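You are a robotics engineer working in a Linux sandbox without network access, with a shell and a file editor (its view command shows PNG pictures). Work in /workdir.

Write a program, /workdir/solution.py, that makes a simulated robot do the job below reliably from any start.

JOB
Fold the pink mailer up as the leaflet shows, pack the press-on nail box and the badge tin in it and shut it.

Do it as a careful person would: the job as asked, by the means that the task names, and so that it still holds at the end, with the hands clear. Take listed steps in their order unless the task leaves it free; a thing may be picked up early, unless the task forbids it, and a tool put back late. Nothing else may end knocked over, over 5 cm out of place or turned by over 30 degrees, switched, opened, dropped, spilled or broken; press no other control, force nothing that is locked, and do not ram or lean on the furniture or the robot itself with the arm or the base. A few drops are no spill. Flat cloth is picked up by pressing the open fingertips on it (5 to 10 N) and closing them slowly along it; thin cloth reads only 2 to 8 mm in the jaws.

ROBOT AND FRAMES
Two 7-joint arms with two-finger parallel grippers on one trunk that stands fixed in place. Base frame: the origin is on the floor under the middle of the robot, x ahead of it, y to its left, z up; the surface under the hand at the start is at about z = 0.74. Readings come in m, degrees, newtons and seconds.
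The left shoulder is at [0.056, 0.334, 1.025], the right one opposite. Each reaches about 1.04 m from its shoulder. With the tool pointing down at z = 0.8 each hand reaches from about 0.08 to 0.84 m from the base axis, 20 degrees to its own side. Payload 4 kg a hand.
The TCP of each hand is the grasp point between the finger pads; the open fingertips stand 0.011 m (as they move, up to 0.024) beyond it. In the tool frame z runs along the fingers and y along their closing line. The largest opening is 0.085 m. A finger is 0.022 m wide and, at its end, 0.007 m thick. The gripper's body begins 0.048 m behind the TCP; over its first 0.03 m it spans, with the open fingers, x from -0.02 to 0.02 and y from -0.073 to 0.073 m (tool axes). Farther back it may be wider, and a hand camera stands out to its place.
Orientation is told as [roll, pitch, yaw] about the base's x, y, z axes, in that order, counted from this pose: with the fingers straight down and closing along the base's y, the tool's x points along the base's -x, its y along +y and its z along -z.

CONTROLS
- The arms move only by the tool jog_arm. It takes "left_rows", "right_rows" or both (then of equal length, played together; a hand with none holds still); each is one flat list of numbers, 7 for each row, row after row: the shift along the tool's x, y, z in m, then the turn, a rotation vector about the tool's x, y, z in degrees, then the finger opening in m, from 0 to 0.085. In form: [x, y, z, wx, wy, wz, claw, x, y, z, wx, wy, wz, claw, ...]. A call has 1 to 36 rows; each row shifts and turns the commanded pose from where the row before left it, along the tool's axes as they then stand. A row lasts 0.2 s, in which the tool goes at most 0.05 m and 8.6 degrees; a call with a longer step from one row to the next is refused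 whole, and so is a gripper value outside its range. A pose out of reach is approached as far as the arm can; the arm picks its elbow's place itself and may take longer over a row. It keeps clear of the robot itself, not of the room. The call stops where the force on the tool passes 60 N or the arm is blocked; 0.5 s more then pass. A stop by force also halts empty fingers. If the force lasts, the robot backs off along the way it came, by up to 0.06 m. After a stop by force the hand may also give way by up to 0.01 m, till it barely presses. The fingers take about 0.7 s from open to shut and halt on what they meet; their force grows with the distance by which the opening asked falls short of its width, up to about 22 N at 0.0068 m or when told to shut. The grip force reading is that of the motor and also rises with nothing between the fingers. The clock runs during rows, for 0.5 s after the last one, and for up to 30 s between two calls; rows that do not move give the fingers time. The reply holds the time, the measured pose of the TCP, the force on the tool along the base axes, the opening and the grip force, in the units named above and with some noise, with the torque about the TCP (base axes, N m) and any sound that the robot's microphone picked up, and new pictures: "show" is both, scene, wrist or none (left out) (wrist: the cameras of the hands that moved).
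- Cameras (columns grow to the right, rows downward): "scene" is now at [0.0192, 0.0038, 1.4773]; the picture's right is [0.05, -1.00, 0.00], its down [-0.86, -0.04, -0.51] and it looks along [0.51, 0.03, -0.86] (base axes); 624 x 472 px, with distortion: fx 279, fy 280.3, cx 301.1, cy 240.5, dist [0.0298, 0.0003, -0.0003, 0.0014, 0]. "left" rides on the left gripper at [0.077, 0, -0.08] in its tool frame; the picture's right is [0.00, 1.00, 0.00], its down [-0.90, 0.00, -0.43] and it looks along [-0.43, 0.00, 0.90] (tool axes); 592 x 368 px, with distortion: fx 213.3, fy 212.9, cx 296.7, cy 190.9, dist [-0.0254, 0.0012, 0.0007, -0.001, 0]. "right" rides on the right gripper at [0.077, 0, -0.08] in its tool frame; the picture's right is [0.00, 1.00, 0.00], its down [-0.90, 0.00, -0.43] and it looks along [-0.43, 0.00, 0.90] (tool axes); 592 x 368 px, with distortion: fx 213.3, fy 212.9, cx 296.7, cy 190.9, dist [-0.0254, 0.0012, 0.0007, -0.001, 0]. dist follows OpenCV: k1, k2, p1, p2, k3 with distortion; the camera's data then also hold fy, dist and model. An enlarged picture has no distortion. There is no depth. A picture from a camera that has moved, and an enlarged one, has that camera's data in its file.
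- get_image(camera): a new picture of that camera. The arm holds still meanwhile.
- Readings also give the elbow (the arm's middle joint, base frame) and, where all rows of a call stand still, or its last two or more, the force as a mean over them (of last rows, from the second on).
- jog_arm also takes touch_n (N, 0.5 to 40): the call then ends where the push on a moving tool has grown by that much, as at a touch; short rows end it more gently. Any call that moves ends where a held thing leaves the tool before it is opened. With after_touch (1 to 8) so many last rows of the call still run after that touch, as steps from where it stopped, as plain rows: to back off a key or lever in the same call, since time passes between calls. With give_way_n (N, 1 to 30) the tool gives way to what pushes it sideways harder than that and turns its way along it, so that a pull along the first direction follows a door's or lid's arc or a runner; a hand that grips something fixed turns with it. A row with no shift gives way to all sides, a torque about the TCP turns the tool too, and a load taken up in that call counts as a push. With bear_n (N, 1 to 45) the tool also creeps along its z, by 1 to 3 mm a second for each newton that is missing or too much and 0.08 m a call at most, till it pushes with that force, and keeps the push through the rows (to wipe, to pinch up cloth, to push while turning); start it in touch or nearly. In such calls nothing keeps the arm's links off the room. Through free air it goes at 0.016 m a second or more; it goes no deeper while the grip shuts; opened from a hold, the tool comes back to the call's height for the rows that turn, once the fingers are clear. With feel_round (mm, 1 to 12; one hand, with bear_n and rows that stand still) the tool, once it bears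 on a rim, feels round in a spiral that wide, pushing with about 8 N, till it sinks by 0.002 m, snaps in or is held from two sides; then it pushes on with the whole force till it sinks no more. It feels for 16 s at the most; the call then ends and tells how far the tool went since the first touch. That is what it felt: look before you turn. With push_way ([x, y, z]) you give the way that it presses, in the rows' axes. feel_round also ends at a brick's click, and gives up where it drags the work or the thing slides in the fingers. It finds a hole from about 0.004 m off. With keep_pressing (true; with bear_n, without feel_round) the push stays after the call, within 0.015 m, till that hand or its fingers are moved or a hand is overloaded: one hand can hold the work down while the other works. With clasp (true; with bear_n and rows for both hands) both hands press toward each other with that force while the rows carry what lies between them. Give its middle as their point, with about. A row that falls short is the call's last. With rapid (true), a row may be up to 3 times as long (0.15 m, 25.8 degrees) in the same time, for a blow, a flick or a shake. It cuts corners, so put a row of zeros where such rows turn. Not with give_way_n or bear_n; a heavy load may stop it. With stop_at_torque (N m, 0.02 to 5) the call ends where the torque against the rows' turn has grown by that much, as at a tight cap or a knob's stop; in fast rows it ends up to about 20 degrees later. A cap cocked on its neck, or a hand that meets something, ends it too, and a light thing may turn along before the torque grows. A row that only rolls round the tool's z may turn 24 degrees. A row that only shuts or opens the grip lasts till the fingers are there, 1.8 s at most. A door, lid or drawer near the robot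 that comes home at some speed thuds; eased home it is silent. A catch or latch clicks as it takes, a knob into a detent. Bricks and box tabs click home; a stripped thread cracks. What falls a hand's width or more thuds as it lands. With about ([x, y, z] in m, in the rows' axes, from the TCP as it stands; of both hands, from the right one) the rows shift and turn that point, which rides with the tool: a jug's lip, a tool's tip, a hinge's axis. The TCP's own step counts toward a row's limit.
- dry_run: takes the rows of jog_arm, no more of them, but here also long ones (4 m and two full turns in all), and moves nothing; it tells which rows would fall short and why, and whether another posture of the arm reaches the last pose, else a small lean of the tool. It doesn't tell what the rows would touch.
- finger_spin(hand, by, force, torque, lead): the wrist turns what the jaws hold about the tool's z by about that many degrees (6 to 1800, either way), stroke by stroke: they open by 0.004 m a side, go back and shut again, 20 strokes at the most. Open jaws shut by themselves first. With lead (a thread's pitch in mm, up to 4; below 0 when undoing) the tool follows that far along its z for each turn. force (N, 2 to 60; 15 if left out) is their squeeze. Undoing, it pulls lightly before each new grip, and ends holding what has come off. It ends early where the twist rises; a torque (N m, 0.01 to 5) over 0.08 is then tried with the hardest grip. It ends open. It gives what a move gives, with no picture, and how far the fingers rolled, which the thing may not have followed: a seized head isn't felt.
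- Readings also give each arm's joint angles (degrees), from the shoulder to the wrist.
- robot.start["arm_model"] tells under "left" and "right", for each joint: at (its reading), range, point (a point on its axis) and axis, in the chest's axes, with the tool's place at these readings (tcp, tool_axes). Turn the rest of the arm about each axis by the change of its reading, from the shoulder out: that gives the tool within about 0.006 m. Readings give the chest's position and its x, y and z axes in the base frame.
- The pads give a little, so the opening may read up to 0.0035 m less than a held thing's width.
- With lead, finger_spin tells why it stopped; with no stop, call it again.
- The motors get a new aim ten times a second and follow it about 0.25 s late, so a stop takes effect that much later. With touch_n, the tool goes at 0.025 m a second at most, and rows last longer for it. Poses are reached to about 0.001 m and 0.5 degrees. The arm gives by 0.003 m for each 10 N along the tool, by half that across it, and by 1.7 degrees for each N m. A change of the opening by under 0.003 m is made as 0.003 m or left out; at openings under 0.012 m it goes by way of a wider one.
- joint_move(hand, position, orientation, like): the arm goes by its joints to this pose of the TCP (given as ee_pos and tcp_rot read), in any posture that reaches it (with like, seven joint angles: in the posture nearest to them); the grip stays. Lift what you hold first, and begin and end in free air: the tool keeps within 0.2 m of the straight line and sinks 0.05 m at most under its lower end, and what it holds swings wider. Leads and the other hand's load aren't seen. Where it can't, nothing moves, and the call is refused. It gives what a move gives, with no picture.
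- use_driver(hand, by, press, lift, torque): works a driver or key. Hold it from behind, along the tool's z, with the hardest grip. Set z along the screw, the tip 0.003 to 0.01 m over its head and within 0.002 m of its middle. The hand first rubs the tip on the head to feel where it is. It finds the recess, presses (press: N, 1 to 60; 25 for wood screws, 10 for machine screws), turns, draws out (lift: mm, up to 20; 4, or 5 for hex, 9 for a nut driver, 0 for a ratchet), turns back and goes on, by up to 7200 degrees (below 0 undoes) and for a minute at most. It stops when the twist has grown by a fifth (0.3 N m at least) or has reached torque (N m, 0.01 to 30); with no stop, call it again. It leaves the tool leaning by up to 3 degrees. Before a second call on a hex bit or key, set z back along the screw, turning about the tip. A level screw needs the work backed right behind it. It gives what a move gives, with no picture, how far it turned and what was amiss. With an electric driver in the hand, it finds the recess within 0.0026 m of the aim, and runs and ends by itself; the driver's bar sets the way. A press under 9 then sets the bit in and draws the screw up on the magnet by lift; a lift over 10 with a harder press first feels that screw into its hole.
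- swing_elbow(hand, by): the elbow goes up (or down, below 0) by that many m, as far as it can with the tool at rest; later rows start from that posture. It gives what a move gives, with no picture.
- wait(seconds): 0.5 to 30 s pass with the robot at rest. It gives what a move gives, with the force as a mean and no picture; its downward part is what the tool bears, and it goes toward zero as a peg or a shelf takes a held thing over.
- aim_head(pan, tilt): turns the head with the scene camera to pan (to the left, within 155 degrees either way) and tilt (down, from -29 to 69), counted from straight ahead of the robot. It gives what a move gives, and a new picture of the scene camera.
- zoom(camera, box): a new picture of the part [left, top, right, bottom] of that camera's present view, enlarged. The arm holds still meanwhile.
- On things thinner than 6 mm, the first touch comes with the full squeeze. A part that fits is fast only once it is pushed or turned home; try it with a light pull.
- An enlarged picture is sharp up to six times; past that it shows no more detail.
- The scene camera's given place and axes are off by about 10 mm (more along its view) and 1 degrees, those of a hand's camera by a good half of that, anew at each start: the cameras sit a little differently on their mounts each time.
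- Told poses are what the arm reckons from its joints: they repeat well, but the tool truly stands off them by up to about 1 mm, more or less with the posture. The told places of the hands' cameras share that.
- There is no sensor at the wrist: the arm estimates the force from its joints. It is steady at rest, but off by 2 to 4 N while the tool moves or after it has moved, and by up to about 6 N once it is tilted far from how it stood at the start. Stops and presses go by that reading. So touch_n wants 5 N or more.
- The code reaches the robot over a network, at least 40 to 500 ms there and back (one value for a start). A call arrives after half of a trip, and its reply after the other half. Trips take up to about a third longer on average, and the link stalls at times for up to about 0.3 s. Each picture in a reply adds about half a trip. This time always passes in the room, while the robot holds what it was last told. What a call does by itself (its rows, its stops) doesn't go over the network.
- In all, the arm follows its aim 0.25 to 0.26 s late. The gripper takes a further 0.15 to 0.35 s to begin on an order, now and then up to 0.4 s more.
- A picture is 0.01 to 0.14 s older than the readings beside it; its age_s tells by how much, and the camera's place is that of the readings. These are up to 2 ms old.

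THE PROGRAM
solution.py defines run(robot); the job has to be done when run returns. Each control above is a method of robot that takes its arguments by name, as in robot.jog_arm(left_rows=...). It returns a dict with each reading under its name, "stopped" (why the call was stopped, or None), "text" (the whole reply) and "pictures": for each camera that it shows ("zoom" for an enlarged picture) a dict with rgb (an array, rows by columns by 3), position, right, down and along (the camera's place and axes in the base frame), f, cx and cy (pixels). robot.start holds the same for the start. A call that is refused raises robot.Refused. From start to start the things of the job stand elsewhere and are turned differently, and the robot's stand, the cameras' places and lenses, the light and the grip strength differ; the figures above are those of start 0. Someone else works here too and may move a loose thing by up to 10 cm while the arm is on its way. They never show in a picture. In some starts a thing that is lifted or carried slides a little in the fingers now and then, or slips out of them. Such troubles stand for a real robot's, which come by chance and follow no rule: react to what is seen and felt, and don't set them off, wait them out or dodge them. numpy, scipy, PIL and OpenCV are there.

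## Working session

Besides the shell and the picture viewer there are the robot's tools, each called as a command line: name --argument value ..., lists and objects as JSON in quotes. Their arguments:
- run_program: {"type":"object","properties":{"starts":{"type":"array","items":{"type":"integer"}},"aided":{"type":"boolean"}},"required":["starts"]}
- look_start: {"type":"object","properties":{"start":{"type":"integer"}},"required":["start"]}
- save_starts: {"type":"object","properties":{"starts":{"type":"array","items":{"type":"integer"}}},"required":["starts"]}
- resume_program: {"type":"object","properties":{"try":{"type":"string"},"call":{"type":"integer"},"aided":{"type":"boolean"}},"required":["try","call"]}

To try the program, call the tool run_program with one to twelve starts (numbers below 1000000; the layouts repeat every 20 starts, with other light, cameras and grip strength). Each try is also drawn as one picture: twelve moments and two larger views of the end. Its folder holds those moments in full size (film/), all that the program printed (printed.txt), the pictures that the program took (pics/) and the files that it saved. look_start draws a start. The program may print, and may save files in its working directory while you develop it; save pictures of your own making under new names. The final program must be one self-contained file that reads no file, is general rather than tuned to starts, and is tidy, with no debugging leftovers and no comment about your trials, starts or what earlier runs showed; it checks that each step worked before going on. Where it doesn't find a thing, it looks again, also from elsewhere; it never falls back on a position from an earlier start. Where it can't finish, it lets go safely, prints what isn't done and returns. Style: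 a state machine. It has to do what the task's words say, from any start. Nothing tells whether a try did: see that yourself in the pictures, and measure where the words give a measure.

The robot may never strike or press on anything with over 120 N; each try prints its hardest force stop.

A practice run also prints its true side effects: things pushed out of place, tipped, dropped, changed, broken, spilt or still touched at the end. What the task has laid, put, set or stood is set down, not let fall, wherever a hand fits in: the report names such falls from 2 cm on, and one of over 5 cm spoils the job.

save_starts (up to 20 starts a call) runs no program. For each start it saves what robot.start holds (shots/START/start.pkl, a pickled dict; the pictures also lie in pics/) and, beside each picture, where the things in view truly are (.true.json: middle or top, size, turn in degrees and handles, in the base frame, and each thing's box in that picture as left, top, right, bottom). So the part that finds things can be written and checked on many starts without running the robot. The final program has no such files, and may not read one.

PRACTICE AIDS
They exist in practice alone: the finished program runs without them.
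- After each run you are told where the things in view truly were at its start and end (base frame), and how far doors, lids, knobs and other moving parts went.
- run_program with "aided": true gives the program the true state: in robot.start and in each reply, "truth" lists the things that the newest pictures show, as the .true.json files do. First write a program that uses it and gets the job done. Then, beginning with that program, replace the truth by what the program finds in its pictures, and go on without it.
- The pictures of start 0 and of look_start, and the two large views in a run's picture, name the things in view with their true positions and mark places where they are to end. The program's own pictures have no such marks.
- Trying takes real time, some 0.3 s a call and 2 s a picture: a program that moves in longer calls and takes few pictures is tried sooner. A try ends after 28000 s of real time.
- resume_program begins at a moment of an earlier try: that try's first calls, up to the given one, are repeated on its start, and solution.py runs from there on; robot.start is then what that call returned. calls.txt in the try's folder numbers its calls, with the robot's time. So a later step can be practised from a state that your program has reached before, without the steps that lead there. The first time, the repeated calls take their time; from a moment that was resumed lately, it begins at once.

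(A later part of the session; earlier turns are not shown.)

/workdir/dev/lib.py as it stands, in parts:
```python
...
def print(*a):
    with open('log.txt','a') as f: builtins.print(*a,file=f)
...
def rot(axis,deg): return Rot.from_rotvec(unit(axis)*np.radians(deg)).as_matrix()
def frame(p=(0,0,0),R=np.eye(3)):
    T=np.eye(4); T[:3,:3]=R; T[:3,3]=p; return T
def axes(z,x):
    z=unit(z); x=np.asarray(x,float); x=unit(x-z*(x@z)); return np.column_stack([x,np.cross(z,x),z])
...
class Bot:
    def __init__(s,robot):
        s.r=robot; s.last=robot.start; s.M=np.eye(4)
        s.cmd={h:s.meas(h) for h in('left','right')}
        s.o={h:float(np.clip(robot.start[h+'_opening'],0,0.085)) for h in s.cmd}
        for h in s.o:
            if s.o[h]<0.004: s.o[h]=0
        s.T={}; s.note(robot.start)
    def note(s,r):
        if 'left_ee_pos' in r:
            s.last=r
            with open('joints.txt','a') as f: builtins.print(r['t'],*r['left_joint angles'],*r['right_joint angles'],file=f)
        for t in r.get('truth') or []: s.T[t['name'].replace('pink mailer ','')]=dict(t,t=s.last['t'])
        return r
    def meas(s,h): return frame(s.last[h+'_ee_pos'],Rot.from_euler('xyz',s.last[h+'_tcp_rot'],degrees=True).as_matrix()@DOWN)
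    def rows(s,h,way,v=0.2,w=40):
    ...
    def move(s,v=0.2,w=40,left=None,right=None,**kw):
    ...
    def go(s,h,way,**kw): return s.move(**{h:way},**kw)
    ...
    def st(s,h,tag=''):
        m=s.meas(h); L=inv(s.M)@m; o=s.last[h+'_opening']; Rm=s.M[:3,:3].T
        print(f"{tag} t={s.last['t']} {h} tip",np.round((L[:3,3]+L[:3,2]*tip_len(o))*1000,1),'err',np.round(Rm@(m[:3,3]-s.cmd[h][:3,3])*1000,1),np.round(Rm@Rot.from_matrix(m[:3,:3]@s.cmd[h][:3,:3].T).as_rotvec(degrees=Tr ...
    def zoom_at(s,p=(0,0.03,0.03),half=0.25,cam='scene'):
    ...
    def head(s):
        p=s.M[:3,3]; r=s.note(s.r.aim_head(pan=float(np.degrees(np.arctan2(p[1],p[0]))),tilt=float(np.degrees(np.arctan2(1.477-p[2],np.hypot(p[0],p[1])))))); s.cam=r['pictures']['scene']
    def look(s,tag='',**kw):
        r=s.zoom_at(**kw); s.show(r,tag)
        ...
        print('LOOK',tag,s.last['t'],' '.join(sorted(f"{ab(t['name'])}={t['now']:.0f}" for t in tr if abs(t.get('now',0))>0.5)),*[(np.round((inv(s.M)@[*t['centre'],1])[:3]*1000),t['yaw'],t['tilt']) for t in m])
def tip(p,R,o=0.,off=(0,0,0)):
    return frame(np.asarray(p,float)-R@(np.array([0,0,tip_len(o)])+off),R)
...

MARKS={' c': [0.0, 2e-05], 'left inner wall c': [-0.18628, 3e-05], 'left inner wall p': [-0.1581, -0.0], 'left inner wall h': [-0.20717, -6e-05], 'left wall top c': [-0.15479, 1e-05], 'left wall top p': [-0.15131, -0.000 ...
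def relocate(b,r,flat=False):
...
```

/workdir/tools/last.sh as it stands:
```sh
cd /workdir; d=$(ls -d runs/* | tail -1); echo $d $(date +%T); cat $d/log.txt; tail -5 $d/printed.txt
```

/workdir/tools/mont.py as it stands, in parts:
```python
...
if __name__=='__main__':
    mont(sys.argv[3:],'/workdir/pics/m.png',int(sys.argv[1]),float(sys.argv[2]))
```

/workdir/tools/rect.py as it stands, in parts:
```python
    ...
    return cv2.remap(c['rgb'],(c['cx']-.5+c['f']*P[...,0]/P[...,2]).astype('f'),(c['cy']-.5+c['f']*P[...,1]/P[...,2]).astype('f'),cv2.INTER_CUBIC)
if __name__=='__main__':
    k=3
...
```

```bash
mkdir -p /workdir/sim; cd /workdir/sim; cat > kin.py <<'E'
import numpy as np, pickle
from scipy.spatial.transform import Rotation as Rot
def rod(a,t):
    K=np.array([[0,-a[2],a[1]],[a[2],0,-a[0]],[-a[1],a[0],0]]); return np.eye(3)+np.sin(t)*K+(1-np.cos(t))*K@K
class Arm:
    def __init__(s,start,h):
        m=start['arm_model'][h]; c=np.array(start['chest position'])
        s.at=np.radians(m['at']); s.lim=np.radians(m['range']); s.P=np.array(m['point'])+c
        s.A=np.array(m['axis']); s.A/=np.linalg.norm(s.A,axis=1)[:,None]
        s.T0=np.eye(4); s.T0[:3,:3]=Rot.from_matrix(np.array(m['tool_axes']).T).as_matrix(); s.T0[:3,3]=m['tcp']+c
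        s.q=s.at.copy(); s.bias=0.
    def fk(s,q):
        R=np.eye(3); t=np.zeros(3); P=[];A=[]
        for i in range(7):
            P.append(R@s.P[i]+t); A.append(R@s.A[i]); r=rod(s.A[i],q[i]-s.at[i]); t=t+R@(s.P[i]-r@s.P[i]); R=R@r
        T=np.eye(4); T[:3,:3]=R; T[:3,3]=t
        return T@s.T0,np.array(P),np.array(A)
    def ik(s,W,it=8):
        q=s.q.copy()
        for k in range(it):
            T,P,A=s.fk(q); e=np.r_[W[:3,3]-T[:3,3],Rot.from_matrix(W[:3,:3]@T[:3,:3].T).as_rotvec()]
            if np.abs(e).max()<2e-4: break
            J=np.r_[np.cross(A,T[:3,3]-P).T,A.T]
            dq=J.T@np.linalg.solve(J@J.T+1e-4*np.eye(6),e)
            bad=(q+dq<s.lim[:,0])|(q+dq>s.lim[:,1])
            if bad.any():
                J[:,bad]=0; dq=J.T@np.linalg.solve(J@J.T+1e-3*np.eye(6),e)
            dq*=min(1,0.15/np.abs(dq).max()); q=np.clip(q+dq,*s.lim.T)
        s.q=q; s.T,s.pts,_=s.fk(q)
        return np.linalg.norm(W[:3,3]-s.T[:3,3]),np.degrees(Rot.from_matrix(W[:3,:3]@s.T[:3,:3].T).magnitude())
E
cat > sim.py <<'E'
"""Local stand-in for the practice robot: rigid-panel blank, two floating grippers, kinematic arms."""
import numpy as np, mujoco, pickle, json, cv2, sys, os, time
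from scipy.spatial.transform import Rotation as Rot
from scipy.spatial import ConvexHull
from kin import Arm
DOWN=np.diag([-1.,1.,-1.]); TH=1.4
def rect(a,b,c,d): return [(a,c),(b,c),(b,d),(a,d)]
def arc(cx,cy,r,a0,a1,n=5): return [(cx+r*np.cos(a),cy+r*np.sin(a)) for a in np.radians(np.linspace(a0,a1,n))]
PAN={'B':(None,(0,0),None,0,[rect(-84.2,84.2,-51.5,51.5)]+[rect(s*84.2,s*93.2,t*10.5,t*51.5) for s in(1,-1) for t in(1,-1)]+[rect(s*88.8,s*93.2,-10.5,10.5) for s in(1,-1)]),
 'FW':('B',(0,-51.5),(-1,0),180,[rect(-90,90,-109.3,-51.5)]),'BW':('B',(0,51.5),(1,0),180,[rect(-90,90,51.5,109.5)]),
 'L':('BW',(0,109.5),(1,0),164,[rect(-82,82,109.5,209.4)]),
 'TF':('L',(0,209.4),(1,0),155,[[(-77.5,209.4),(77.5,209.4)]+arc(53.5,237.3,24,0,90)+arc(-53.5,237.3,24,90,180)])}
for n,s in(('L',-1),('R',1)):
    ax=(0,-s)
    for e,t in(('F',-1),('B',1)): PAN[n+e+'E']=(e+'W',(s*90,t*81),ax,52,[[(s*u,t*v) for u,v in[(90,54.5),(134,54.5),(137.2,58),(137.2,91.2),(113,105),(90,107)]]])
    PAN[n+'OW']=('B',(s*93.2,0),ax,103,[rect(s*93.2,s*151.3,-52.7,52.7)])
    PAN[n+'WT']=(n+'OW',(s*151.3,0),ax,97,[rect(s*151.3,s*158.1,-48.7,48.7)])
    PAN[n+'IW']=(n+'WT',(s*158.1,0),ax,92,[rect(s*158.1,s*213.3,-45.8,45.8),rect(s*213.3,s*214.6,-9,9)])
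    PAN[n+'LW']=('L',(s*82,158),ax,90,[[(s*u,v) for u,v in[(82,112),(100,120),(116,133),(126,145),(131.2,155),(131.2,185.3),(82,202.4)]]])
def f(v): return ' '.join('%g'%x for x in np.ravel(v))
def model(pose,edge,items,mu):
    meshes=[]
    def body(n,o):
        par,h,ax,w,polys=PAN[n]; h=np.array(h,float); x=''
        for i,p in enumerate(polys):
            p=np.array(p,float)-h
            if len(p)==4: x+=f'<geom name="{n}.{i}" class="card" type="box" pos="{f(p.mean(0)/1e3)} 0" size="{f(np.ptp(p,axis=0)/2e3)} {TH/1e3}"/>'
            else:
                meshes.append(f'<mesh name="{n}{i}" vertex="{f(np.array([(*q,z) for q in p for z in(-TH,TH)])/1e3)}"/>'); x+=f'<geom name="{n}.{i}" class="card" type="mesh" mesh="{n}{i}"/>'
        x+=''.join(body(c,h) for c in PAN if PAN[c][0]==n)
        if par is None: return f'<body name="B" pos="{pose[0]} {pose[1]} 0.7414" euler="0 0 {pose[2]}"><joint type="free" armature="0.00002"/>{x}</body>'
        return f'<body name="{n}" pos="{f((h-o)/1e3)} 0"><joint name="{n}" axis="{f(ax)} 0" range="-1.2 3.05" stiffness="1" damping="{w*2e-5}" armature="0.00005"/>{x}</body>'
    def bx(n,x0,x1,y0,y1,z0,z1,c=''): return f'<geom name="{n}" {c} type="box" pos="{f(np.array([x0+x1,y0+y1,z0+z1])/2e3)}" size="{f(np.abs([x1-x0,y1-y0,z1-z0])/2e3)}"/>'
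    def link(n,a,b,hw,ht):
        a=np.array(a)/1e3;b=np.array(b)/1e3;d=b-a
        return f'<geom name="{n}" type="box" pos="0 {f((a+b)/2)}" euler="{np.arctan2(d[1],d[0])} 0 0" size="{hw/1e3} {np.linalg.norm(d)/2+ht/1500} {ht/1e3}"/>'
    def finger(h,k):
        n=h+'_'+k
        return f'''<body pos="0 0 -0.1385" euler="0 0 {0 if k=='a' else np.pi}">
<body gravcomp="1" pos="0 0.0306011 0.054904"><joint name="{n}drv" class="fj" range="0 0.82" armature="0.005" damping="0.1"/>{link(n+'driver',(0,0),(31.5,-4),5,6)}
 <body name="{n}cp" gravcomp="1" pos="0 0.0315 -0.0041"><joint class="fj" range="-1.57 0"/>{link(n+'coupler',(0,0),(6,47.6),13,6)}</body></body>
<body gravcomp="1" pos="0 0.0132 0.0609"><joint class="fj" range="-0.2967 0.82" stiffness="0.05" springref="2.62" damping="0.00125"/>{link(n+'knuckle',(0,0),(37,44),17.5,5)}
 <body name="{n}fl" gravcomp="1" pos="0 0.055 0.0375"><joint class="fj" pos="0 -0.018 0.0065" range="-0.87 0.87"/>{link(n+'follower',(0,0),(-18,6.5),7.5,6)}{bx(n+'back',-8,8,-18.5,-12.5,8,45)}
 {bx(n+'pad',-11,11,-25.5,-18.5,13.5,51,'class="pad"')}<site name="{n}" pos="0 -0.0255 0.04"/></body></body></body>'''
    def hand(h,ct,ca):
        return f'''<body name="{h}" gravcomp="1" childclass="{h}"><inertial pos="0 0 0" mass="1" diaginertia="0.01 0.01 0.01"/>'''+''.join(f'<joint name="{h}{i}" type="slide" axis="{f(np.eye(3)[i])}" stiffness="2200" damping="150"/>' for i in range(3))+f'''<joint type="ball" stiffness="34" damping="2"/>
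{bx(h+'_palm',-20,20,-37,37,-100,-66)}<geom name="{h}_body" type="cylinder" pos="0 0 -0.12" size="0.038 0.025"/><geom name="{h}_wrist" type="cylinder" pos="0 0 -0.25" size="0.047 0.105" rgba=".9 .9 .9 1"/>
{bx(h+'_box',-54,-31,-17,17,-124,-85)}{bx(h+'_cam',30,98,-22,22,-118,-84)}{bx(h+'_vis',0,78,-46,46,-171,-136)}{finger(h,'a')}{finger(h,'b')}</body>'''
    B=body('B',None)
    it=''
    if items: it=f'''<body name="nail" pos="{f(items[0][:2])} 0.749" euler="0 0 {items[0][2]}"><freejoint/><geom name="nail" type="box" size=".045 .0275 .009" mass=".03" rgba=".6 .4 .8 1"/></body><body name="tin" pos="{f(items[1][:2])} 0.749"><freejoint/><geom name="tin" type="cylinder" size=".027 .009" mass=".03" rgba=".2 .7 .7 1"/></body>'''
    return f'''<mujoco><compiler angle="radian"/><option timestep="0.002" integrator="implicitfast" cone="elliptic" impratio="10"><flag multiccd="enable"/></option>
<default><geom contype="1" conaffinity="7" friction="{mu}" solref="0.004 1" solimp="0.95 0.99 0.001"/>
<default class="card"><geom density="170" rgba="1 .65 .7 1"/></default>
<default class="left"><geom contype="2" conaffinity="5" rgba=".3 .3 .5 1"/></default><default class="right"><geom contype="4" conaffinity="3" rgba=".5 .35 .2 1"/></default>
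<default class="pad"><geom contype="6" conaffinity="1" rgba=".15 .15 .15 1"/></default>
<default class="fj"><joint axis="1 0 0" armature="0.001" solreflimit="0.005 1" solimplimit="0.95 0.99 0.001"/></default></default>
<asset>{''.join(meshes)}</asset><worldbody><geom name="table" type="box" pos="{edge+0.35} 0 0.72" size="0.35 0.6 0.02" rgba=".6 .8 .65 1"/>
<geom name="leaflet" type="box" pos="{edge+0.47} 0 0.875" euler="0 0.26 0" size="0.002 0.3 0.135" rgba="1 1 .9 1"/>{B}{it}{hand('left',2,5)}{hand('right',4,3)}</worldbody>
<contact>'''+''.join(f'<pair geom1="{h}_apad" geom2="{h}_bpad" solref="0.004 1" solimp="0.95 0.99 0.001"/>' for h in('left','right'))+'</contact><equality>'+''.join(''.join(f'<connect anchor="0 0 0" body1="{h}_{k}fl" body2="{h}_{k}cp" solimp="0.95 0.99 0.001" solref="0.005 1"/>' for k in'ab')+f'<joint joint1="{h}_adrv" joint2="{h}_bdrv" solimp="0.95 0.99 0.001" solref="0.005 1"/>' for h in('left','right'))+'</equality><actuator>'+''.join(f'<position joint="{h}_{k}drv" kp="20" forcerange="-1.25 1.25"/>' for h in('left','right') for k in'ab')+'</actuator></mujoco>'
LONG={'FW':'front wall','BW':'back wall','L':'lid','TF':'tuck flap'}
for a,b in(('L','left'),('R','right')):
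    for c,d in(('FE','front ear'),('BE','back ear'),('OW','outer wall'),('WT','wall top'),('IW','inner wall'),('LW','lid wing')): LONG[a+c]=b+' '+d
class Refused(Exception): pass
class Sim:
    Refused=Refused
    def __init__(s,k=8,pose=None,edge=0.257,mu=0.5,folds={},items=True,stiff=1.):
        st=pickle.load(open(f'/workdir/shots/{k}/start.pkl','rb')); s.cam0=st['pictures']['scene']
        if pose is None: pose=json.load(open('/workdir/tools/true_poses.json')); pose=pose[str(k)] if isinstance(pose,dict) else pose[k]
        if items is True: items=[(0.503,0.353,0.4),(0.524,-0.273)]
        s.m=m=mujoco.MjModel.from_xml_string(model(pose,edge,items,mu)); s.d=d=mujoco.MjData(m)
        for h,(ct,ca) in(('left',(2,5)),('right',(4,3))):
            for q in'ab': g=m.geom(f'{h}_{q}pad'); g.contype=ct; g.conaffinity=ca
        s.arm={h:Arm(st,h) for h in('left','right')}; s.cmd={h:a.T0.copy() for h,a in s.arm.items()}; s.o={h:0.085 for h in s.arm}; s.oc=dict(s.o)
        s.N=[n for n in PAN if n!='B']; s.J=np.array([m.joint(n).id for n in s.N]); s.Q=m.jnt_qposadr[s.J]; s.W=np.array([PAN[n][3] for n in s.N])/180*stiff
        s.peak=np.zeros(len(s.N)); s.click=set()
        for n,a in folds.items(): i=s.N.index(n); a=np.radians(np.ravel(a)); d.qpos[s.Q[i]]=a[0]; m.qpos_spring[s.Q[i]]=a[-1]; s.peak[i]=min(3,a[-1]*2)
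        for h in s.arm: s.aim(h,s.cmd[h]); a=m.joint(h+'0').qposadr[0]; d.qpos[a:a+7]=m.qpos_spring[a:a+7]; s.arm[h].ik(s.cmd[h])
        s.hits={}; s.frames=[]; s.calls=0; s.step(10); s.start=s.reply(); s.start['arm_model']=st['arm_model']
    def aim(s,h,T):
        a=s.m.joint(h+'0').qposadr[0]; s.m.qpos_spring[a:a+3]=T[:3,3]; mujoco.mju_mat2Quat(s.m.qpos_spring[a+3:a+7],T[:3,:3].ravel())
    def crease(s,dt):
        m,d=s.m,s.d; q=d.qpos[s.Q]; s.peak=np.maximum(s.peak,np.abs(q)); r=m.qpos_spring[s.Q]
        back=np.radians(np.interp(np.degrees(s.peak),[11,21,44,86,175],[10,14,24,43,85]))
        r=np.clip(r,q-back,q+back); r=r+np.sign(q-r)*np.maximum(0,np.abs(q-r)-0.7*back)*dt/12
        m.qpos_spring[s.Q]=r; m.jnt_stiffness[s.J]=s.W*np.interp(np.degrees(s.peak),[11,86,175],[.2,.28,.35])/back
        for n,sg in(('L',-1),('R',1)):
            b=d.body(n+'IW'); B=d.body('B'); R=B.xmat.reshape(3,3); P=b.xpos+b.xmat.reshape(3,3)@[sg*.058,0,0]; p=R.T@(P-B.xpos)
            if sg*p[0]>0.0855 and sg*p[0]<0.09 and p[2]<0.002: s.click.add(n)
            if n in s.click:
                for k in('OW','WT','IW'): i=s.N.index(n+k); m.qpos_spring[s.Q[i]]=np.pi/2; m.jnt_stiffness[s.J[i]]=8
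    def step(s,n):
        m,d=s.m,s.d
        for _ in range(n):
            s.crease(0.02)
            for i,h in enumerate(s.arm):
                s.oc[h]+=np.clip((s.o[h] if s.o[h]>0 else -0.007)-s.oc[h],-.0025,.0025)
                d.ctrl[2*i:2*i+2]=np.arctan2(37,44)-np.arcsin((0.037-(0.0854-s.oc[h])/2)/0.0575)
            mujoco.mj_step(m,d,10)
        F=np.zeros(6)
        for i in range(d.ncon):
            a,b=sorted(m.geom(g).name.split('.')[0] for g in d.contact.geom[i])
            if b=='table' and '_' not in a or a[:4]==b[:4]: continue
            mujoco.mj_contactForce(m,d,i,F); s.hits[a,b]=max(s.hits.get((a,b),0),F[0])
    def pose(s,h): b=s.d.body(h); T=np.eye(4); T[:3,:3]=b.xmat.reshape(3,3); T[:3,3]=b.xpos; return T
    def force(s,h): a=s.m.joint(h+'0').dofadr[0]; return s.d.qfrc_constraint[a:a+3].copy()
    def reply(s,stopped=None,text=''):
        d=s.d; r={'t':round(d.time,1),'stopped':stopped,'text':'t:'+text,'pictures':{'scene':s.cam0}}
        for h,a in s.arm.items():
            T=s.pose(h); r[h+'_ee_pos']=T[:3,3]; r[h+'_tcp_rot']=Rot.from_matrix(T[:3,:3]@DOWN).as_euler('xyz',degrees=True); r[h+'_contact_force']=s.force(h)
            r[h+'_opening']=round(np.linalg.norm(d.site(h+'_a').xpos-d.site(h+'_b').xpos),4); r[h+'_joint angles']=np.round(np.degrees(a.q),1)
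        B=s.pose('B'); r['M']=B
        r['truth']=[dict(name='pink mailer',centre=B[:3,3],yaw=round(np.degrees(np.arctan2(B[1,0],B[0,0])),1),tilt=round(np.degrees(np.arccos(min(1,B[2,2])))))]+[dict(name='pink mailer '+LONG[n],now=np.degrees(d.qpos[q]),pivot=d.body(n).xpos.copy()) for n,q in zip(s.N,s.Q)]
        return r
    def jog_arm(s,left_rows=None,right_rows=None,touch_n=None,**kw):
        rows={h:np.reshape(r,(-1,7)) for h,r in(('left',left_rows),('right',right_rows)) if r is not None}; text=''; s.calls+=1
        F0={h:s.force(h) for h in rows}
        for i in range(len(next(iter(rows.values())))):
            n=10
            for h,r in rows.items():
                if np.linalg.norm(r[i,:3])>0.0501 or np.linalg.norm(r[i,3:6])>8.61: raise Refused('long row')
                if touch_n: n=max(n,int(np.linalg.norm(r[i,:3])/0.025/0.02))
            T0={h:s.cmd[h].copy() for h in rows}; RR={h:Rot.from_rotvec(np.outer(np.arange(1,n+1)/n,r[i,3:6]),degrees=True).as_matrix() for h,r in rows.items()}
            for j in range(n):
                for h,r in rows.items():
                    D=np.eye(4); D[:3,3]=r[i,:3]*(j+1)/n; D[:3,:3]=RR[h][j]; s.cmd[h]=T0[h]@D; s.aim(h,s.cmd[h]); s.o[h]=r[i,6]
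                s.step(1)
                for h in rows:
                    why='force' if np.linalg.norm(s.force(h))>60 else 'touch' if touch_n and np.linalg.norm(s.force(h)-F0[h])>touch_n else None
                    if why:
                        for h in rows: s.cmd[h]=s.pose(h); s.aim(h,s.cmd[h])
                        s.step(25); return s.reply(why)
            for h in rows:
                e=s.arm[h].ik(s.cmd[h],20)
                if (e[0]>0.002 or e[1]>1) and h not in text: text+=f'\nIK {h} fails row {i} {np.round(np.degrees(s.arm[h].q))}'
            P=[np.concatenate([np.linspace(a.pts[3],a.pts[5],8),np.linspace(a.pts[5],a.pts[6],4)[:2]]) for a in s.arm.values()]
            dd=np.linalg.norm(P[0][:,None]-P[1],axis=2).min()
            if dd<0.13 and 'ARMS' not in text: text+=f'\nARMS near {dd:.3f}'
        s.step(25); return s.reply(text=text)
    def wait(s,seconds): s.step(int(seconds*50)); return s.reply()
    def zoom(s,**k): return s.reply()
    get_image=aim_head=zoom
    def say(s):
        o=' '.join(f"{a.replace('left','l').replace('right','r')}/{b.replace('left','l').replace('right','r')}:{v:.0f}" for (a,b),v in s.hits.items() if v>0.3); s.hits={}; return o
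    def snap(s,tag): s.frames.append((tag,s.d.geom_xpos.copy(),s.d.geom_xmat.copy(),s.pose('B')))
    def save(s): pickle.dump((shapes(s.m),s.frames),open('/workdir/sim/frames.pkl','wb'))
def shapes(m):
    out=[]
    for g in range(m.ngeom):
        z=m.geom_size[g]
        if m.geom_type[g]==6: V=np.array([(a,b,c) for a in(-1,1) for b in(-1,1) for c in(-1,1)])*z
        elif m.geom_type[g]==5: V=np.array([(z[0]*np.cos(a),z[0]*np.sin(a),c*z[1]) for a in np.arange(12)*np.pi/6 for c in(-1,1)])
        else: i=m.geom_dataid[g]; V=m.mesh_vert[m.mesh_vertadr[i]:][:m.mesh_vertnum[i]].astype(float)
        faces=[]; seen=[]
        for e in ConvexHull(V).equations:
            if any(e[:3]@q>0.9999 for q in seen): continue
            seen.append(e[:3]); P=V[np.abs(V@e[:3]+e[3])<2e-5]; c=P-P.mean(0); a=c[0]; faces.append((P[np.argsort(np.arctan2(c@np.cross(e[:3],a),c@a))],e[:3]))
        out.append((faces,m.geom_rgba[g,:3].copy(),m.geom(g).name))
    return out
def draw(S,fr,az,el,half,W=420,H=340,c=(0,0.01,0.06)):
    tag,X,R,B=fr; yaw=np.arctan2(B[1,0],B[0,0]); Rz=Rot.from_euler('z',yaw).as_matrix()
    C=(Rz@Rot.from_euler('ZX',[az,90-el],degrees=True).as_matrix()); o=B[:3,3]+Rz@c; k=W/2/half
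    im=np.full((H,W,3),235,np.uint8); zb=np.full((H,W),-9.); yy,xx=np.mgrid[:H,:W]; xs=(xx-W/2)/k; ys=(H/2-yy)/k
    for (faces,col,name),x,r in zip(S,X,R):
        if name=='leaflet': continue
        r=C.T@r.reshape(3,3); x=C.T@(x-o)
        for P,n in faces:
            n=r@n
            if n[2]<0.01: continue
            P=P@r.T+x; px=np.int32(np.c_[W/2+k*P[:,0],H/2-k*P[:,1]].round()); mk=np.zeros((H,W),np.uint8); cv2.fillConvexPoly(mk,px,1); cv2.polylines(mk,[px],True,2)
            i=np.nonzero(mk); z=np.clip((P[0]@n-n[0]*xs[i]-n[1]*ys[i])/n[2],P[:,2].min(),P[:,2].max()); ok=z>zb[i]; i=(i[0][ok],i[1][ok]); zb[i]=z[ok]
            im[i]=np.outer(np.where(mk[i]==2,0.45,0.6+0.4*max(0,n@[.3,.5,.81])),col[::-1]*255)
    cv2.putText(im,tag,(3,14),0,0.45,(0,0,160)); return im
if __name__=='__main__':
    # sim.py SEL(py slice/list) COLS az,el,half ...
    S,F=pickle.load(open('/workdir/sim/frames.pkl','rb')); idx=np.ravel(eval('np.arange(len(F))[np.s_['+sys.argv[1]+']]')); cols=int(sys.argv[2])
    ims=[]
    for i in idx:
        for v in sys.argv[3:]:
            v=eval(v); ims.append(draw(S,F[i],*v[:3],**({'c':v[3:]} if len(v)>3 else {})))
    ims+=[ims[0]*0]*(-len(ims)%cols); cv2.imwrite('/workdir/pics/m.png',np.vstack([np.hstack(ims[i:i+cols]) for i in range(0,len(ims),cols)]))
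E
cat > go.py <<'E'
import sys,os,time,traceback
os.environ['OMP_NUM_THREADS']='1'; os.environ['OPENBLAS_NUM_THREADS']='1'
sys.path.insert(0,'/workdir/sim'); from sim import *
files=[a for a in sys.argv[1:] if a.endswith('.py')]; src=''.join(open(a).read()+'\n' for a in files); kw=eval('dict('+','.join(a for a in sys.argv[1:] if a not in files)+')')
os.makedirs('/tmp/loc',exist_ok=True); os.chdir('/tmp/loc'); open('prog.py','w').write(src); open('log.txt','w'); open('joints.txt','w')
g={}; exec(compile(src,'/tmp/loc/prog.py','exec'),g); r=Sim(**{**g.get('SIM',{}),**kw}); t=time.time()
try: g['run'](r)
except Exception: traceback.print_exc()
r.save(); print(open('log.txt').read()); print('wall',round(time.time()-t),'robot',round(r.d.time),'clicks',r.click)
E
cd /workdir; python - <<'E'
s=open('dev/lib.py').read()
s=s.replace("def tip(p,R","        if hasattr(s.r,'snap'): s.r.snap(tag); print('     hits',s.r.say())\ndef tip(p,R")
open('dev/lib.py','w').write(s)
E
python sim/go.py dev/lib.py dev/e7.py | cut -c1-170 | head -40; head -9 /tmp/loc/joints.txt; echo; head -9 runs/013_start8/joints.txt
```

```text
 t=4.3 right tip [ 0.  30.   2.5] err [0.  0.  2.9] [-0. -0. -0.] F [-0.   0.   6.4] o 0.0839
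 t=6.6 right tip [-0.7 31.3  2.7] err [-0.7  1.3  3. ] [ 0.1  0.1 -0. ] F [-1.4  2.8  6.7] o 0.0841
mailer at [  0.4303   0.0438 -79.4596] 17
 t=14.5 right tip [22.2 -0.  10.4] err [ 0.1 -0.   8.5] [-0.   0.3  0. ] F [ 0.2 -0.  18.8] o 0.0002
 t=14.5 left tip [ -50.  -124.3    4.3] err [ 0.  -8.8 22.8] [-0.9  0.   0. ] F [  0.  -19.3  50.1] o 0.0002
   !! force []
 t=15.5 left tip [ -50.  -120.4    4.3] err [0. 0. 0.] [0. 0. 0.] F [0.  0.  0.2] o 0.0002
LOOK 10 15.5  (array([-0., -0.,  1.]), np.float64(-79.5), 0)
     hits B/r_apad:8 B/r_bpad:9 FW/r_bpad:6 FW/r_apad:5 l_apad/table:29 l_bpad/table:29
 t=16.4 left tip [ -50.  -110.3    4.1] err [ 0.  -1.3  2.9] [-0.1  0.   0. ] F [-0.  -2.8  6.4] o 0.0002
LOOK 20 16.4  (array([-0., -0.,  1.]), np.float64(-79.5), 0)
     hits l_apad/table:12 l_bpad/table:11 B/r_apad:6 B/r_bpad:6
 t=18.3 left tip [ -50.  -105.2   10.2] err [-0.  -0.  -0.1] [-0. -0.  0.] F [0. 0. 0.] o 0.0002
LOOK 30 18.3  (array([-0., -0.,  1.]), np.float64(-79.5), 0)
     hits l_apad/table:4 l_bpad/table:4 B/r_apad:6 B/r_bpad:6
LOOK rel 19.6  (array([-0., -0.,  1.]), np.float64(-79.5), 0)
     hits B/r_apad:6 B/r_bpad:6 l_apad/table:25 l_bpad/table:25
 t=21.5 left tip [-50.  -87.   31.7] err [-0.  -0.  -0.1] [-0. -0.  0.] F [0. 0. 0.] o 0.0002
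LOOK 60 21.5  (array([-0., -0.,  1.]), np.float64(-79.5), 0)
     hits l_apad/table:25 l_bpad/table:25 B/r_apad:6 B/r_bpad:6
LOOK rel 23.0  (array([-0., -0.,  1.]), np.float64(-79.5), 0)
     hits B/r_apad:6 B/r_bpad:6 l_apad/table:7 l_bpad/table:7
 t=24.9 left tip [-50.  -59.7  39.7] err [-0.  -0.  -0.1] [-0. -0.  0.] F [0. 0. 0.] o 0.0002
LOOK 90 24.9  (array([-0., -0.,  1.]), np.float64(-79.5), 0)
     hits l_apad/table:9 l_bpad/table:9 B/r_apad:6 B/r_bpad:6
LOOK rel 26.4  (array([-0., -0.,  1.]), np.float64(-79.5), 0)
     hits B/r_apad:6 B/r_bpad:6
 t=28.3 left tip [-50.  -45.1  37.8] err [-0.  -0.  -0.1] [-0. -0.  0.] F [0. 0. 0.] o 0.0002
LOOK 105 28.3  (array([-0., -0.,  1.]), np.float64(-79.5), 0)
     hits B/r_apad:6 B/r_bpad:6
LOOK rel 29.8  (array([-0., -0.,  1.]), np.float64(-79.5), 0)
     hits B/r_apad:6 B/r_bpad:6
LOOK rel+10 39.8  (array([-0., -0.,  1.]), np.float64(-79.5), 0)
     hits B/r_apad:6 B/r_bpad:6
 t=51.5 left tip [-50.  -45.1  37.8] err [-0.  -0.  -0.1] [-0. -0.  0.] F [0. 0. 0.] o 0.0002
LOOK 105 held 10 51.5  (array([-0., -0.,  1.]), np.float64(-79.5), 0)
     hits B/r_apad:6 B/r_bpad:6
LOOK rel 53.0  (array([-0., -0.,  1.]), np.float64(-79.5), 0)
     hits B/r_apad:6 B/r_bpad:6
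 t=54.9 left tip [-50.  -31.5  32.1] err [-0.  -0.  -0.1] [-0. -0.  0.] F [0. 0. 0.] o 0.0002
0.2 -23.7 29.9 -55.5 89.7 25.3 73.9 144.6 -2.0 19.8 -39.8 85.1 12.7 79.6 141.6
1.7 -41.5 21.3 -60.2 111.8 21.5 59.1 151.6 7.4 33.1 -35.0 97.0 22.0 56.8 129.8
3.4 -41.5 21.3 -60.2 111.8 21.5 59.1 151.6 27.2 54.8 -29.9 82.5 31.5 51.1 124.0
4.3 -41.5 21.3 -60.2 111.8 21.5 59.1 151.6 27.5 56.1 -29.2 82.8 32.2 49.5 123.5
6.6 -41.5 21.3 -60.2 111.8 21.5 59.1 151.6 31.0 46.6 -24.4 105.2 31.5 35.0 105.0
9.9 -41.5 21.3 -60.2 111.8 21.5 59.1 151.6 -25.6 60.6 -56.1 136.6 -11.6 -9.0 94.2
9.9 -41.5 21.3 -60.2 111.8 21.5 59.1 151.6 -25.6 60.6 -56.1 136.6 -11.6 -9.0 94.2
9.9 -41.5 21.3 -60.2 111.8 21.5 59.1 151.6 -25.6 60.6 -56.1 136.6 -11.6 -9.0 94.2
12.6 50.9 37.8 -25.3 132.8 80.9 40.5 22.1 -14.4 65.6 -48.1 107.7 -8.0 16.7 97.8

0.0 -23.7 29.9 -55.5 89.7 25.3 73.9 144.6 -2.0 19.8 -39.7 85.1 12.7 79.6 141.6
1.9 -41.2 21.2 -60.0 111.8 21.5 59.2 151.6 7.2 33.1 -35.4 97.0 22.2 56.9 129.6
4.8 -41.3 21.2 -60.0 111.7 21.5 59.3 151.6 26.8 55.0 -30.6 82.4 32.1 51.7 123.6
6.0 -41.2 21.2 -60.0 111.7 21.5 59.3 151.6 27.0 56.1 -30.1 82.6 32.7 50.2 123.3
8.7 -41.2 21.2 -60.0 111.7 21.5 59.3 151.6 30.7 46.2 -24.7 105.5 31.6 35.2 105.2
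13.1 -41.2 21.2 -60.0 111.7 21.5 59.3 151.6 -25.4 60.1 -55.7 136.5 -8.7 -8.5 91.1
14.6 -41.2 21.2 -60.0 111.7 21.5 59.3 151.6 -25.4 60.1 -55.7 136.5 -8.7 -8.5 91.1
19.1 77.7 33.9 -1.8 136.3 75.6 26.8 22.1 -19.1 65.4 -50.9 122.9 -5.4 1.2 93.4
21.4 78.8 41.8 1.0 136.8 93.5 24.1 3.4 -19.5 66.0 -51.1 122.9 -4.8 1.0 93.7
```

```bash
cd /workdir; head -12 runs/015_start8/calls.txt | tr '\n' ';'; cat > dev/e9.py <<'E'
SIM=dict(pose=(0.3473,0.0028,np.radians(-88.172)))
def run(robot):
    b=Bot(robot); 
    R=axes(-Z,Y); Rr=rot(X,-33)@R; off=np.array([0.011,0,0])
    if hasattr(robot,'snap'):
        b.move(left=[(frame([0.4,0.3,0.95],DOWN),0.)],right=[frame([0.45,-0.1,0.9],rot(Z,-90)@DOWN)])
    b.M=frame([0.3473,0.0028,0.74],rot(Z,-88.172)); b.head()
    b.go('right',[tip([0.0,0.08,0.06],Rr,0.085,off=off)])
    pic=lambda t:b.look(t,p=(0,-0.02,0.02),half=0.17)
    def e(a,r=0.0565,d=0.015,u=-0.03):
        Rl=rot(X,np.interp(a,[0,40,70],[30,25,15]))@axes(-Z,-Y)
        if a<70: return tip([u,-0.0515-r*np.cos(np.radians(a)),r*np.sin(np.radians(a))],Rl,off=(-0.011,0,-d))
        return tip(np.array([u,-0.0515,0.0015])+rot(X,-a)@[0,-0.045,-0.0015],Rl,off=(-0.011,0,0)) if a<150 else tip(np.array([u,-0.0515,0.0015])+rot(X,-a)@[0,-0.045,-0.0015],Rl,off=(-0.011,0,0))
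    b.move(right=[tip([-0.02,0.025,0.008],Rr,0.085,off=off)],left=[frame([0,0,0.04])@e(0,0.065)],v=0.15)
    b.move(right=[tip([-0.02,0.025,-0.015],Rr,0.085,off=off)],left=[e(0,0.075),e(0,0.06)],v=0.05); b.st('right'); b.st('left')
    a0=0
    for A in (90,120,145,165):
        b.go('left',[e(a) for a in np.linspace(a0,A,10)]); b.st('left');pic(str(A))
        a0=max(0,A*0.5-12)
        b.go('left',[e(a,0.06) for a in np.linspace(A,a0,6)]); pic('rel')
        if A in(120,165):
          for T in (0,10,20):
            b.go('left',[e(a) for a in np.linspace(a0,A,7)]); b.st('left')
            if T: b.note(robot.wait(seconds=T)); b.st('left')
            pic(str(A)+' held '+str(T))
            b.go('left',[e(a,0.06) for a in np.linspace(A,a0,6)]); pic('rel')
    b.note(robot.wait(seconds=20)); pic('rel+20')
E
python sim/go.py dev/lib.py dev/e9.py | cut -c1-150 | grep -v "^ t=.*left" | head -24; cat dev/lib.py dev/e9.py > solution.py
```

```text
1 3.2 s jog_arm;2 6.1 s jog_arm;3 7.5 s jog_arm;4 10.7 s jog_arm;5 13.2 s jog_arm;6 14.6 s aim_head;7 15.1 s zoom;8 19.4 s jog_arm;9 21.6 s jog_arm;10 24.5 s jog_arm;11 24.9 s zoom;12 27.2 s jog_arm; t=11.0 right tip [-20.   13.5  -9.9] err [-0.  -0.4  2. ] [0.1 0.  0. ] F [-0.  -1.   4.4] o 0.076
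LOOK 90 13.5 BW=3 FW=72 (array([0., 8., 4.]), np.float64(-88.5), 3)
     hits B/r_apad:9 B/r_bpad:9 FW/l_apad:3 FW/l_bpad:3
LOOK rel 15.2 FW=36 (array([0., 8., 1.]), np.float64(-88.5), 0)
     hits B/r_apad:3 B/r_bpad:3 FW/l_apad:1 FW/l_bpad:2
LOOK 120 17.7 BW=1 FW=72 (array([ 1., 32.,  2.]), np.float64(-89.6), 1)
     hits B/r_apad:4 B/r_bpad:4 FW/l_bpad:5 FW/l_apad:1
LOOK rel 19.4 FW=37 (array([ 1., 32.,  1.]), np.float64(-89.6), 0)
     hits B/r_apad:6 B/r_bpad:6 FW/l_bpad:6
LOOK 120 held 0 21.3 FW=37 (array([ 1., 32.,  1.]), np.float64(-89.6), 0)
     hits B/r_apad:2 B/r_bpad:2
LOOK rel 23.0 FW=37 (array([ 1., 32.,  1.]), np.float64(-89.6), 0)
     hits B/r_apad:2 B/r_bpad:2
LOOK 120 held 10 34.9 FW=37 (array([ 1., 32.,  1.]), np.float64(-89.6), 0)
     hits B/r_apad:2 B/r_bpad:2
LOOK rel 36.6 FW=37 (array([ 1., 32.,  1.]), np.float64(-89.6), 0)
     hits B/r_apad:2 B/r_bpad:2
LOOK 120 held 20 58.5 FW=37 (array([ 1., 32.,  1.]), np.float64(-89.6), 0)
     hits B/r_apad:2 B/r_bpad:2
LOOK rel 60.2 FW=37 (array([ 1., 32.,  1.]), np.float64(-89.6), 0)
     hits B/r_apad:2 B/r_bpad:2
LOOK 145 62.7 FW=37 (array([ 1., 32.,  1.]), np.float64(-89.6), 0)
     hits B/r_apad:2 B/r_bpad:2
LOOK rel 64.4 FW=37 (array([ 1., 32.,  1.]), np.float64(-89.6), 0)
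```

```bash
cd /workdir; sed -i 's/range="-1.57 0"/range="-0.01 0"/' sim/sim.py; sed -i 's/yaw=round(np.degrees(np.arctan2(B\[1,0\],B\[0,0\])),1)/yaw=round(float(np.degrees(np.arctan2(B[1,0],B[0,0]))),1)/' sim/sim.py; python sim/go.py dev/lib.py dev/e9.py | cut -c1-150 | grep -v "^ t=.*left" | grep -A1 -E "LOOK (90|120|145|165) [0-9]|!!|right"
```

```text
 t=11.0 right tip [-20.   15.3   8.1] err [-0.  -0.5 17.1] [ 0.2 -0.  -0. ] F [-0.  -1.1 37.5] o 0.0851
LOOK 90 13.5 FW=86 (array([-0.,  0.,  1.]), -88.2, 0)
     hits B/r_apad:13 B/r_bpad:13 FW/l_apad:2 FW/l_bpad:2
--
LOOK 120 17.7 FW=115 (array([-0.,  0.,  1.]), -88.2, 0)
     hits B/r_apad:12 B/r_bpad:12 FW/l_bpad:3 FW/l_apad:2
--
LOOK 145 62.7 FW=138 LFE=-2 RFE=-2 (array([-0.,  2.,  1.]), -88.4, 0)
     hits B/r_apad:12 B/r_bpad:12 FW/l_apad:3 FW/l_bpad:4 B/LFE:8 B/RFE:8 LFE/LOW:5 RFE/ROW:5
--
LOOK 165 66.9 FW=151 LFE=-12 RFE=-12 (array([-0.,  2.,  1.]), -88.4, 0)
     hits B/r_apad:12 B/r_bpad:12 FW/l_apad:6 FW/l_bpad:7 RFE/ROW:16 B/LFE:80 B/RFE:80 LFE/LOW:16
```

resume_program --try "015_start8" --call 7 --aided true

```text
start 8: the program crashed; ended at 34 s after 7 calls; force stops 0; side effects: order box is still touched; order box front is still touched; picture: runs/016_start8/film.png
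truly, at the start (base frame, m): pink mailer middle [0.43, 0.044, 0.741], turned -79.0 degrees; press-on nail box middle [0.503, 0.353, 0.749], turned 23.0 degrees; pink mailer inside top [0.434, 0.045, 0.743], turned -79.0 degrees; badge tin middle [0.524, -0.273, 0.749], turned -112.0 degrees; pink mailer left back ear middle [0.488, 0.169, 0.741], turned to 0.0 degrees (shut 90.0, open 0.0); pink mailer left inner wall middle [0.396, 0.227, 0.741], turned to -0.0 degrees (shut 90.0, open 0.0); pink mailer left wall top middle [0.402, 0.196, 0.741], turned to -0.0 degrees (shut 90.0, open 0.0); pink mailer left lid wing middle [0.569, 0.175, 0.741], turned to 0.0 degrees (shut 90.0, open 0.0); pink mailer left outer wall middle [0.408, 0.164, 0.741], turned to -0.0 degrees (shut 90.0, open 0.0); pink mailer back wall middle [0.51, 0.059, 0.741], turned to -0.0 degrees (shut 90.0, open 0.0); pink mailer left front ear middle [0.332, 0.14, 0.741], turned to -0.0 degrees (shut 90.0, open 0.0); pink mailer right inner wall middle [0.465, -0.139, 0.741], turned to -0.0 degrees (shut 90.0, open 0.0); pink mailer right wall top middle [0.459, -0.108, 0.741], turned to -0.0 degrees (shut 90.0, open 0.0); pink mailer lid middle [0.587, 0.073, 0.741], turned to -0.0 degrees (shut 90.0, open 0.0); pink mailer right outer wall middle [0.453, -0.077, 0.741], turned to -0.0 degrees (shut 90.0, open 0.0); pink mailer right front ear middle [0.373, -0.081, 0.741], turned to -0.0 degrees (shut 90.0, open 0.0)
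truly, at the end (base frame, m): pink mailer middle [0.348, 0.003, 0.741], turned -88.0 degrees; press-on nail box middle [0.503, 0.353, 0.749], turned 23.0 degrees; pink mailer inside top [0.352, 0.003, 0.743], turned -88.0 degrees; badge tin middle [0.524, -0.273, 0.749], turned -112.0 degrees; pink mailer front wall middle [0.295, 0.001, 0.77], turned to 87.2 degrees (shut 90.0, open 0.0); pink mailer back wall middle [0.428, 0.006, 0.742], turned to 0.0 degrees (shut 90.0, open 0.0); pink mailer left front ear middle [0.291, 0.114, 0.769], turned to 0.1 degrees (shut 90.0, open 0.0); pink mailer left outer wall middle [0.344, 0.126, 0.742], turned to 0.0 degrees (shut 90.0, open 0.0); pink mailer left back ear middle [0.423, 0.118, 0.742], turned to 0.1 degrees (shut 90.0, open 0.0); pink mailer left wall top middle [0.343, 0.158, 0.742], turned to 0.0 degrees (shut 90.0, open 0.0); pink mailer lid middle [0.507, 0.008, 0.742], turned to -0.0 degrees (shut 90.0, open 0.0); pink mailer right outer wall middle [0.351, -0.119, 0.742], turned to 0.0 degrees (shut 90.0, open 0.0); pink mailer right back ear middle [0.43, -0.107, 0.742], turned to 0.1 degrees (shut 90.0, open 0.0); pink mailer right front ear middle [0.298, -0.111, 0.769], turned to 0.0 degrees (shut 90.0, open 0.0); pink mailer left lid wing middle [0.504, 0.111, 0.742], turned to 0.0 degrees (shut 90.0, open 0.0); pink mailer left inner wall middle [0.342, 0.189, 0.742], turned to 0.0 degrees (shut 90.0, open 0.0)
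truly, parts that move: pink mailer left back ear turns from 90 (shut) to 0 (open) degrees: 0 at the start, 0 to 0.1 on the way, 0.1 at the end; pink mailer left inner wall turns from 90 (shut) to 0 (open) degrees: -0 at the start, -0 to -0 on the way, 0 at the end; pink mailer left wall top turns from 90 (shut) to 0 (open) degrees: -0 at the start, -0 to -0 on the way, 0 at the end; pink mailer left lid wing turns from 90 (shut) to 0 (open) degrees: 0 at the start, 0 to 0 on the way, 0 at the end; pink mailer left outer wall turns from 90 (shut) to 0 (open) degrees: -0 at the start, -0 to -0 on the way, 0 at the end; pink mailer back wall turns from 90 (shut) to 0 (open) degrees: -0 at the start, -0 to -0 on the way, 0 at the end; pink mailer left front ear turns from 90 (shut) to 0 (open) degrees: -0 at the start, -0 to 0.1 on the way, 0.1 at the end; pink mailer right inner wall turns from 90 (shut) to 0 (open) degrees: -0 at the start, -0 to -0 on the way, -0 at the end
Traceback (most recent call last):
  File "solution.py", line 120, in run
    b.go('left',[e(a) for a in np.linspace(a0,A,10)]); b.st('left');pic(str(A))
                                                                    ~~~^^^^^^^^
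  File "solution.py", line 111, in <lambda>
    pic=lambda t:b.look(t,p=(0,-0.02,0.02),half=0.17)
                 ~~~~~~^^^^^^^^^^^^^^^^^^^^^^^^^^^^^^
  File "solution.py", line 80, in look
    r=s.zoom_at(**kw); s.show(r,tag)
                       ~~~~~~^^^^^^^
  File "solution.py", line 86, in show
    if hasattr(s.r,'snap'): s.r.snap(tag); print('     hits',s.r.say())
                            ~~~~~~~~^^^^^
TypeError: Robot.__getattr__.<locals>.call() takes 0 positional arguments but 1 was given
```

```bash
. /workdir/tools/last.sh | cut -c1-140
```

```text
runs/016_start8 00:16:11
 t=30.2 right tip [-20.5  15.7   7.9] err [-0.5 -0.2 16.7] [-0.3 -0.   0.1] F [ 9.2 -3.3 32.7] o 0.0856
 t=30.2 left tip [ -29.9 -113.4  -18.2] err [0.1 0.1 0.3] [-0.1  0.  -0. ] F [-0.7 -2.6  4.1] o 0.0
 t=33.1 left tip [-30.3 -65.5  43.5] err [-0.4 -1.8 -0.2] [-0.3 -0.2 -0.2] F [-1.3 -6.7 -1.4] o 0.0
LOOK 90 33.1 FW=87 (array([-0.,  1.,  1.]), -88.0, 0)
                       ~~~~~~^^^^^^^
  File "solution.py", line 86, in show
    if hasattr(s.r,'snap'): s.r.snap(tag); print('     hits',s.r.say())
                            ~~~~~~~~^^^^^
TypeError: Robot.__getattr__.<locals>.call() takes 0 positional arguments but 1 was given
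```

```bash
cd /workdir; sed -i "s/hasattr(s.r,'snap')/type(s.r).__name__=='Sim'/" dev/lib.py; sed -i "s/hasattr(robot,'snap')/type(robot).__name__=='Sim'/" dev/e9.py; cat dev/lib.py dev/e9.py > solution.py
```

```text
(no output)
```

resume_program --try "015_start8" --call 7 --aided true

```text
start 8: the program ran to its end; ended at 167 s after 50 calls; force stops 0; side effects: order box is still touched; picture: runs/017_start8/film.png
truly, at the start (base frame, m): pink mailer middle [0.43, 0.044, 0.741], turned -79.0 degrees; press-on nail box middle [0.503, 0.353, 0.749], turned 23.0 degrees; pink mailer inside top [0.434, 0.045, 0.743], turned -79.0 degrees; badge tin middle [0.524, -0.273, 0.749], turned -112.0 degrees; pink mailer left back ear middle [0.488, 0.169, 0.741], turned to 0.0 degrees (shut 90.0, open 0.0); pink mailer left inner wall middle [0.396, 0.227, 0.741], turned to -0.0 degrees (shut 90.0, open 0.0); pink mailer left wall top middle [0.402, 0.196, 0.741], turned to -0.0 degrees (shut 90.0, open 0.0); pink mailer left lid wing middle [0.569, 0.175, 0.741], turned to 0.0 degrees (shut 90.0, open 0.0); pink mailer left outer wall middle [0.408, 0.164, 0.741], turned to -0.0 degrees (shut 90.0, open 0.0); pink mailer back wall middle [0.51, 0.059, 0.741], turned to -0.0 degrees (shut 90.0, open 0.0); pink mailer left front ear middle [0.332, 0.14, 0.741], turned to -0.0 degrees (shut 90.0, open 0.0); pink mailer right inner wall middle [0.465, -0.139, 0.741], turned to -0.0 degrees (shut 90.0, open 0.0); pink mailer right wall top middle [0.459, -0.108, 0.741], turned to -0.0 degrees (shut 90.0, open 0.0); pink mailer lid middle [0.587, 0.073, 0.741], turned to -0.0 degrees (shut 90.0, open 0.0); pink mailer right outer wall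 middle [0.453, -0.077, 0.741], turned to -0.0 degrees (shut 90.0, open 0.0); pink mailer right front ear middle [0.373, -0.081, 0.741], turned to -0.0 degrees (shut 90.0, open 0.0)
truly, at the end (base frame, m): pink mailer middle [0.349, 0.005, 0.741], turned -88.0 degrees; press-on nail box middle [0.503, 0.353, 0.749], turned 23.0 degrees; pink mailer inside top [0.353, 0.005, 0.743], turned -88.0 degrees; badge tin middle [0.524, -0.273, 0.749], turned -112.0 degrees; pink mailer front wall middle [0.3, 0.003, 0.77], turned to 94.7 degrees (shut 90.0, open 0.0); pink mailer back wall middle [0.43, 0.007, 0.742], turned to 0.0 degrees (shut 90.0, open 0.0); pink mailer left front ear middle [0.282, 0.11, 0.77], turned to -39.2 degrees (shut 90.0, open 0.0); pink mailer left outer wall middle [0.345, 0.127, 0.741], turned to 0.0 degrees (shut 90.0, open 0.0); pink mailer left back ear middle [0.425, 0.119, 0.742], turned to 0.1 degrees (shut 90.0, open 0.0); pink mailer left wall top middle [0.344, 0.159, 0.742], turned to 0.0 degrees (shut 90.0, open 0.0); pink mailer lid middle [0.508, 0.009, 0.742], turned to -0.0 degrees (shut 90.0, open 0.0); pink mailer right front ear middle [0.289, -0.105, 0.77], turned to -39.2 degrees (shut 90.0, open 0.0); pink mailer right outer wall middle [0.353, -0.118, 0.742], turned to 0.0 degrees (shut 90.0, open 0.0); pink mailer right back ear middle [0.431, -0.105, 0.742], turned to 0.1 degrees (shut 90.0, open 0.0); pink mailer left lid wing middle [0.506, 0.112, 0.742], turned to 0.0 degrees (shut 90.0, open 0.0); pink mailer left inner wall middle [0.343, 0.191, 0.742], turned to -0.0 degrees (shut 90.0, open 0.0)
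truly, parts that move: pink mailer left back ear turns from 90 (shut) to 0 (open) degrees: 0 at the start, 0 to 0.1 on the way, 0.1 at the end; pink mailer left inner wall turns from 90 (shut) to 0 (open) degrees: -0 at the start, -0 to -0 on the way, -0 at the end; pink mailer left wall top turns from 90 (shut) to 0 (open) degrees: -0 at the start, -0 to -0 on the way, 0 at the end; pink mailer left lid wing turns from 90 (shut) to 0 (open) degrees: 0 at the start, 0 to 0 on the way, 0 at the end; pink mailer left outer wall turns from 90 (shut) to 0 (open) degrees: -0 at the start, -0 to -0 on the way, 0 at the end; pink mailer back wall turns from 90 (shut) to 0 (open) degrees: -0 at the start, -0 to -0 on the way, 0 at the end; pink mailer left front ear turns from 90 (shut) to 0 (open) degrees: -0 at the start, -69.4 to 0.1 on the way, -39.2 at the end; pink mailer right inner wall turns from 90 (shut) to 0 (open) degrees: -0 at the start, -0 to -0 on the way, -0 at the end
```

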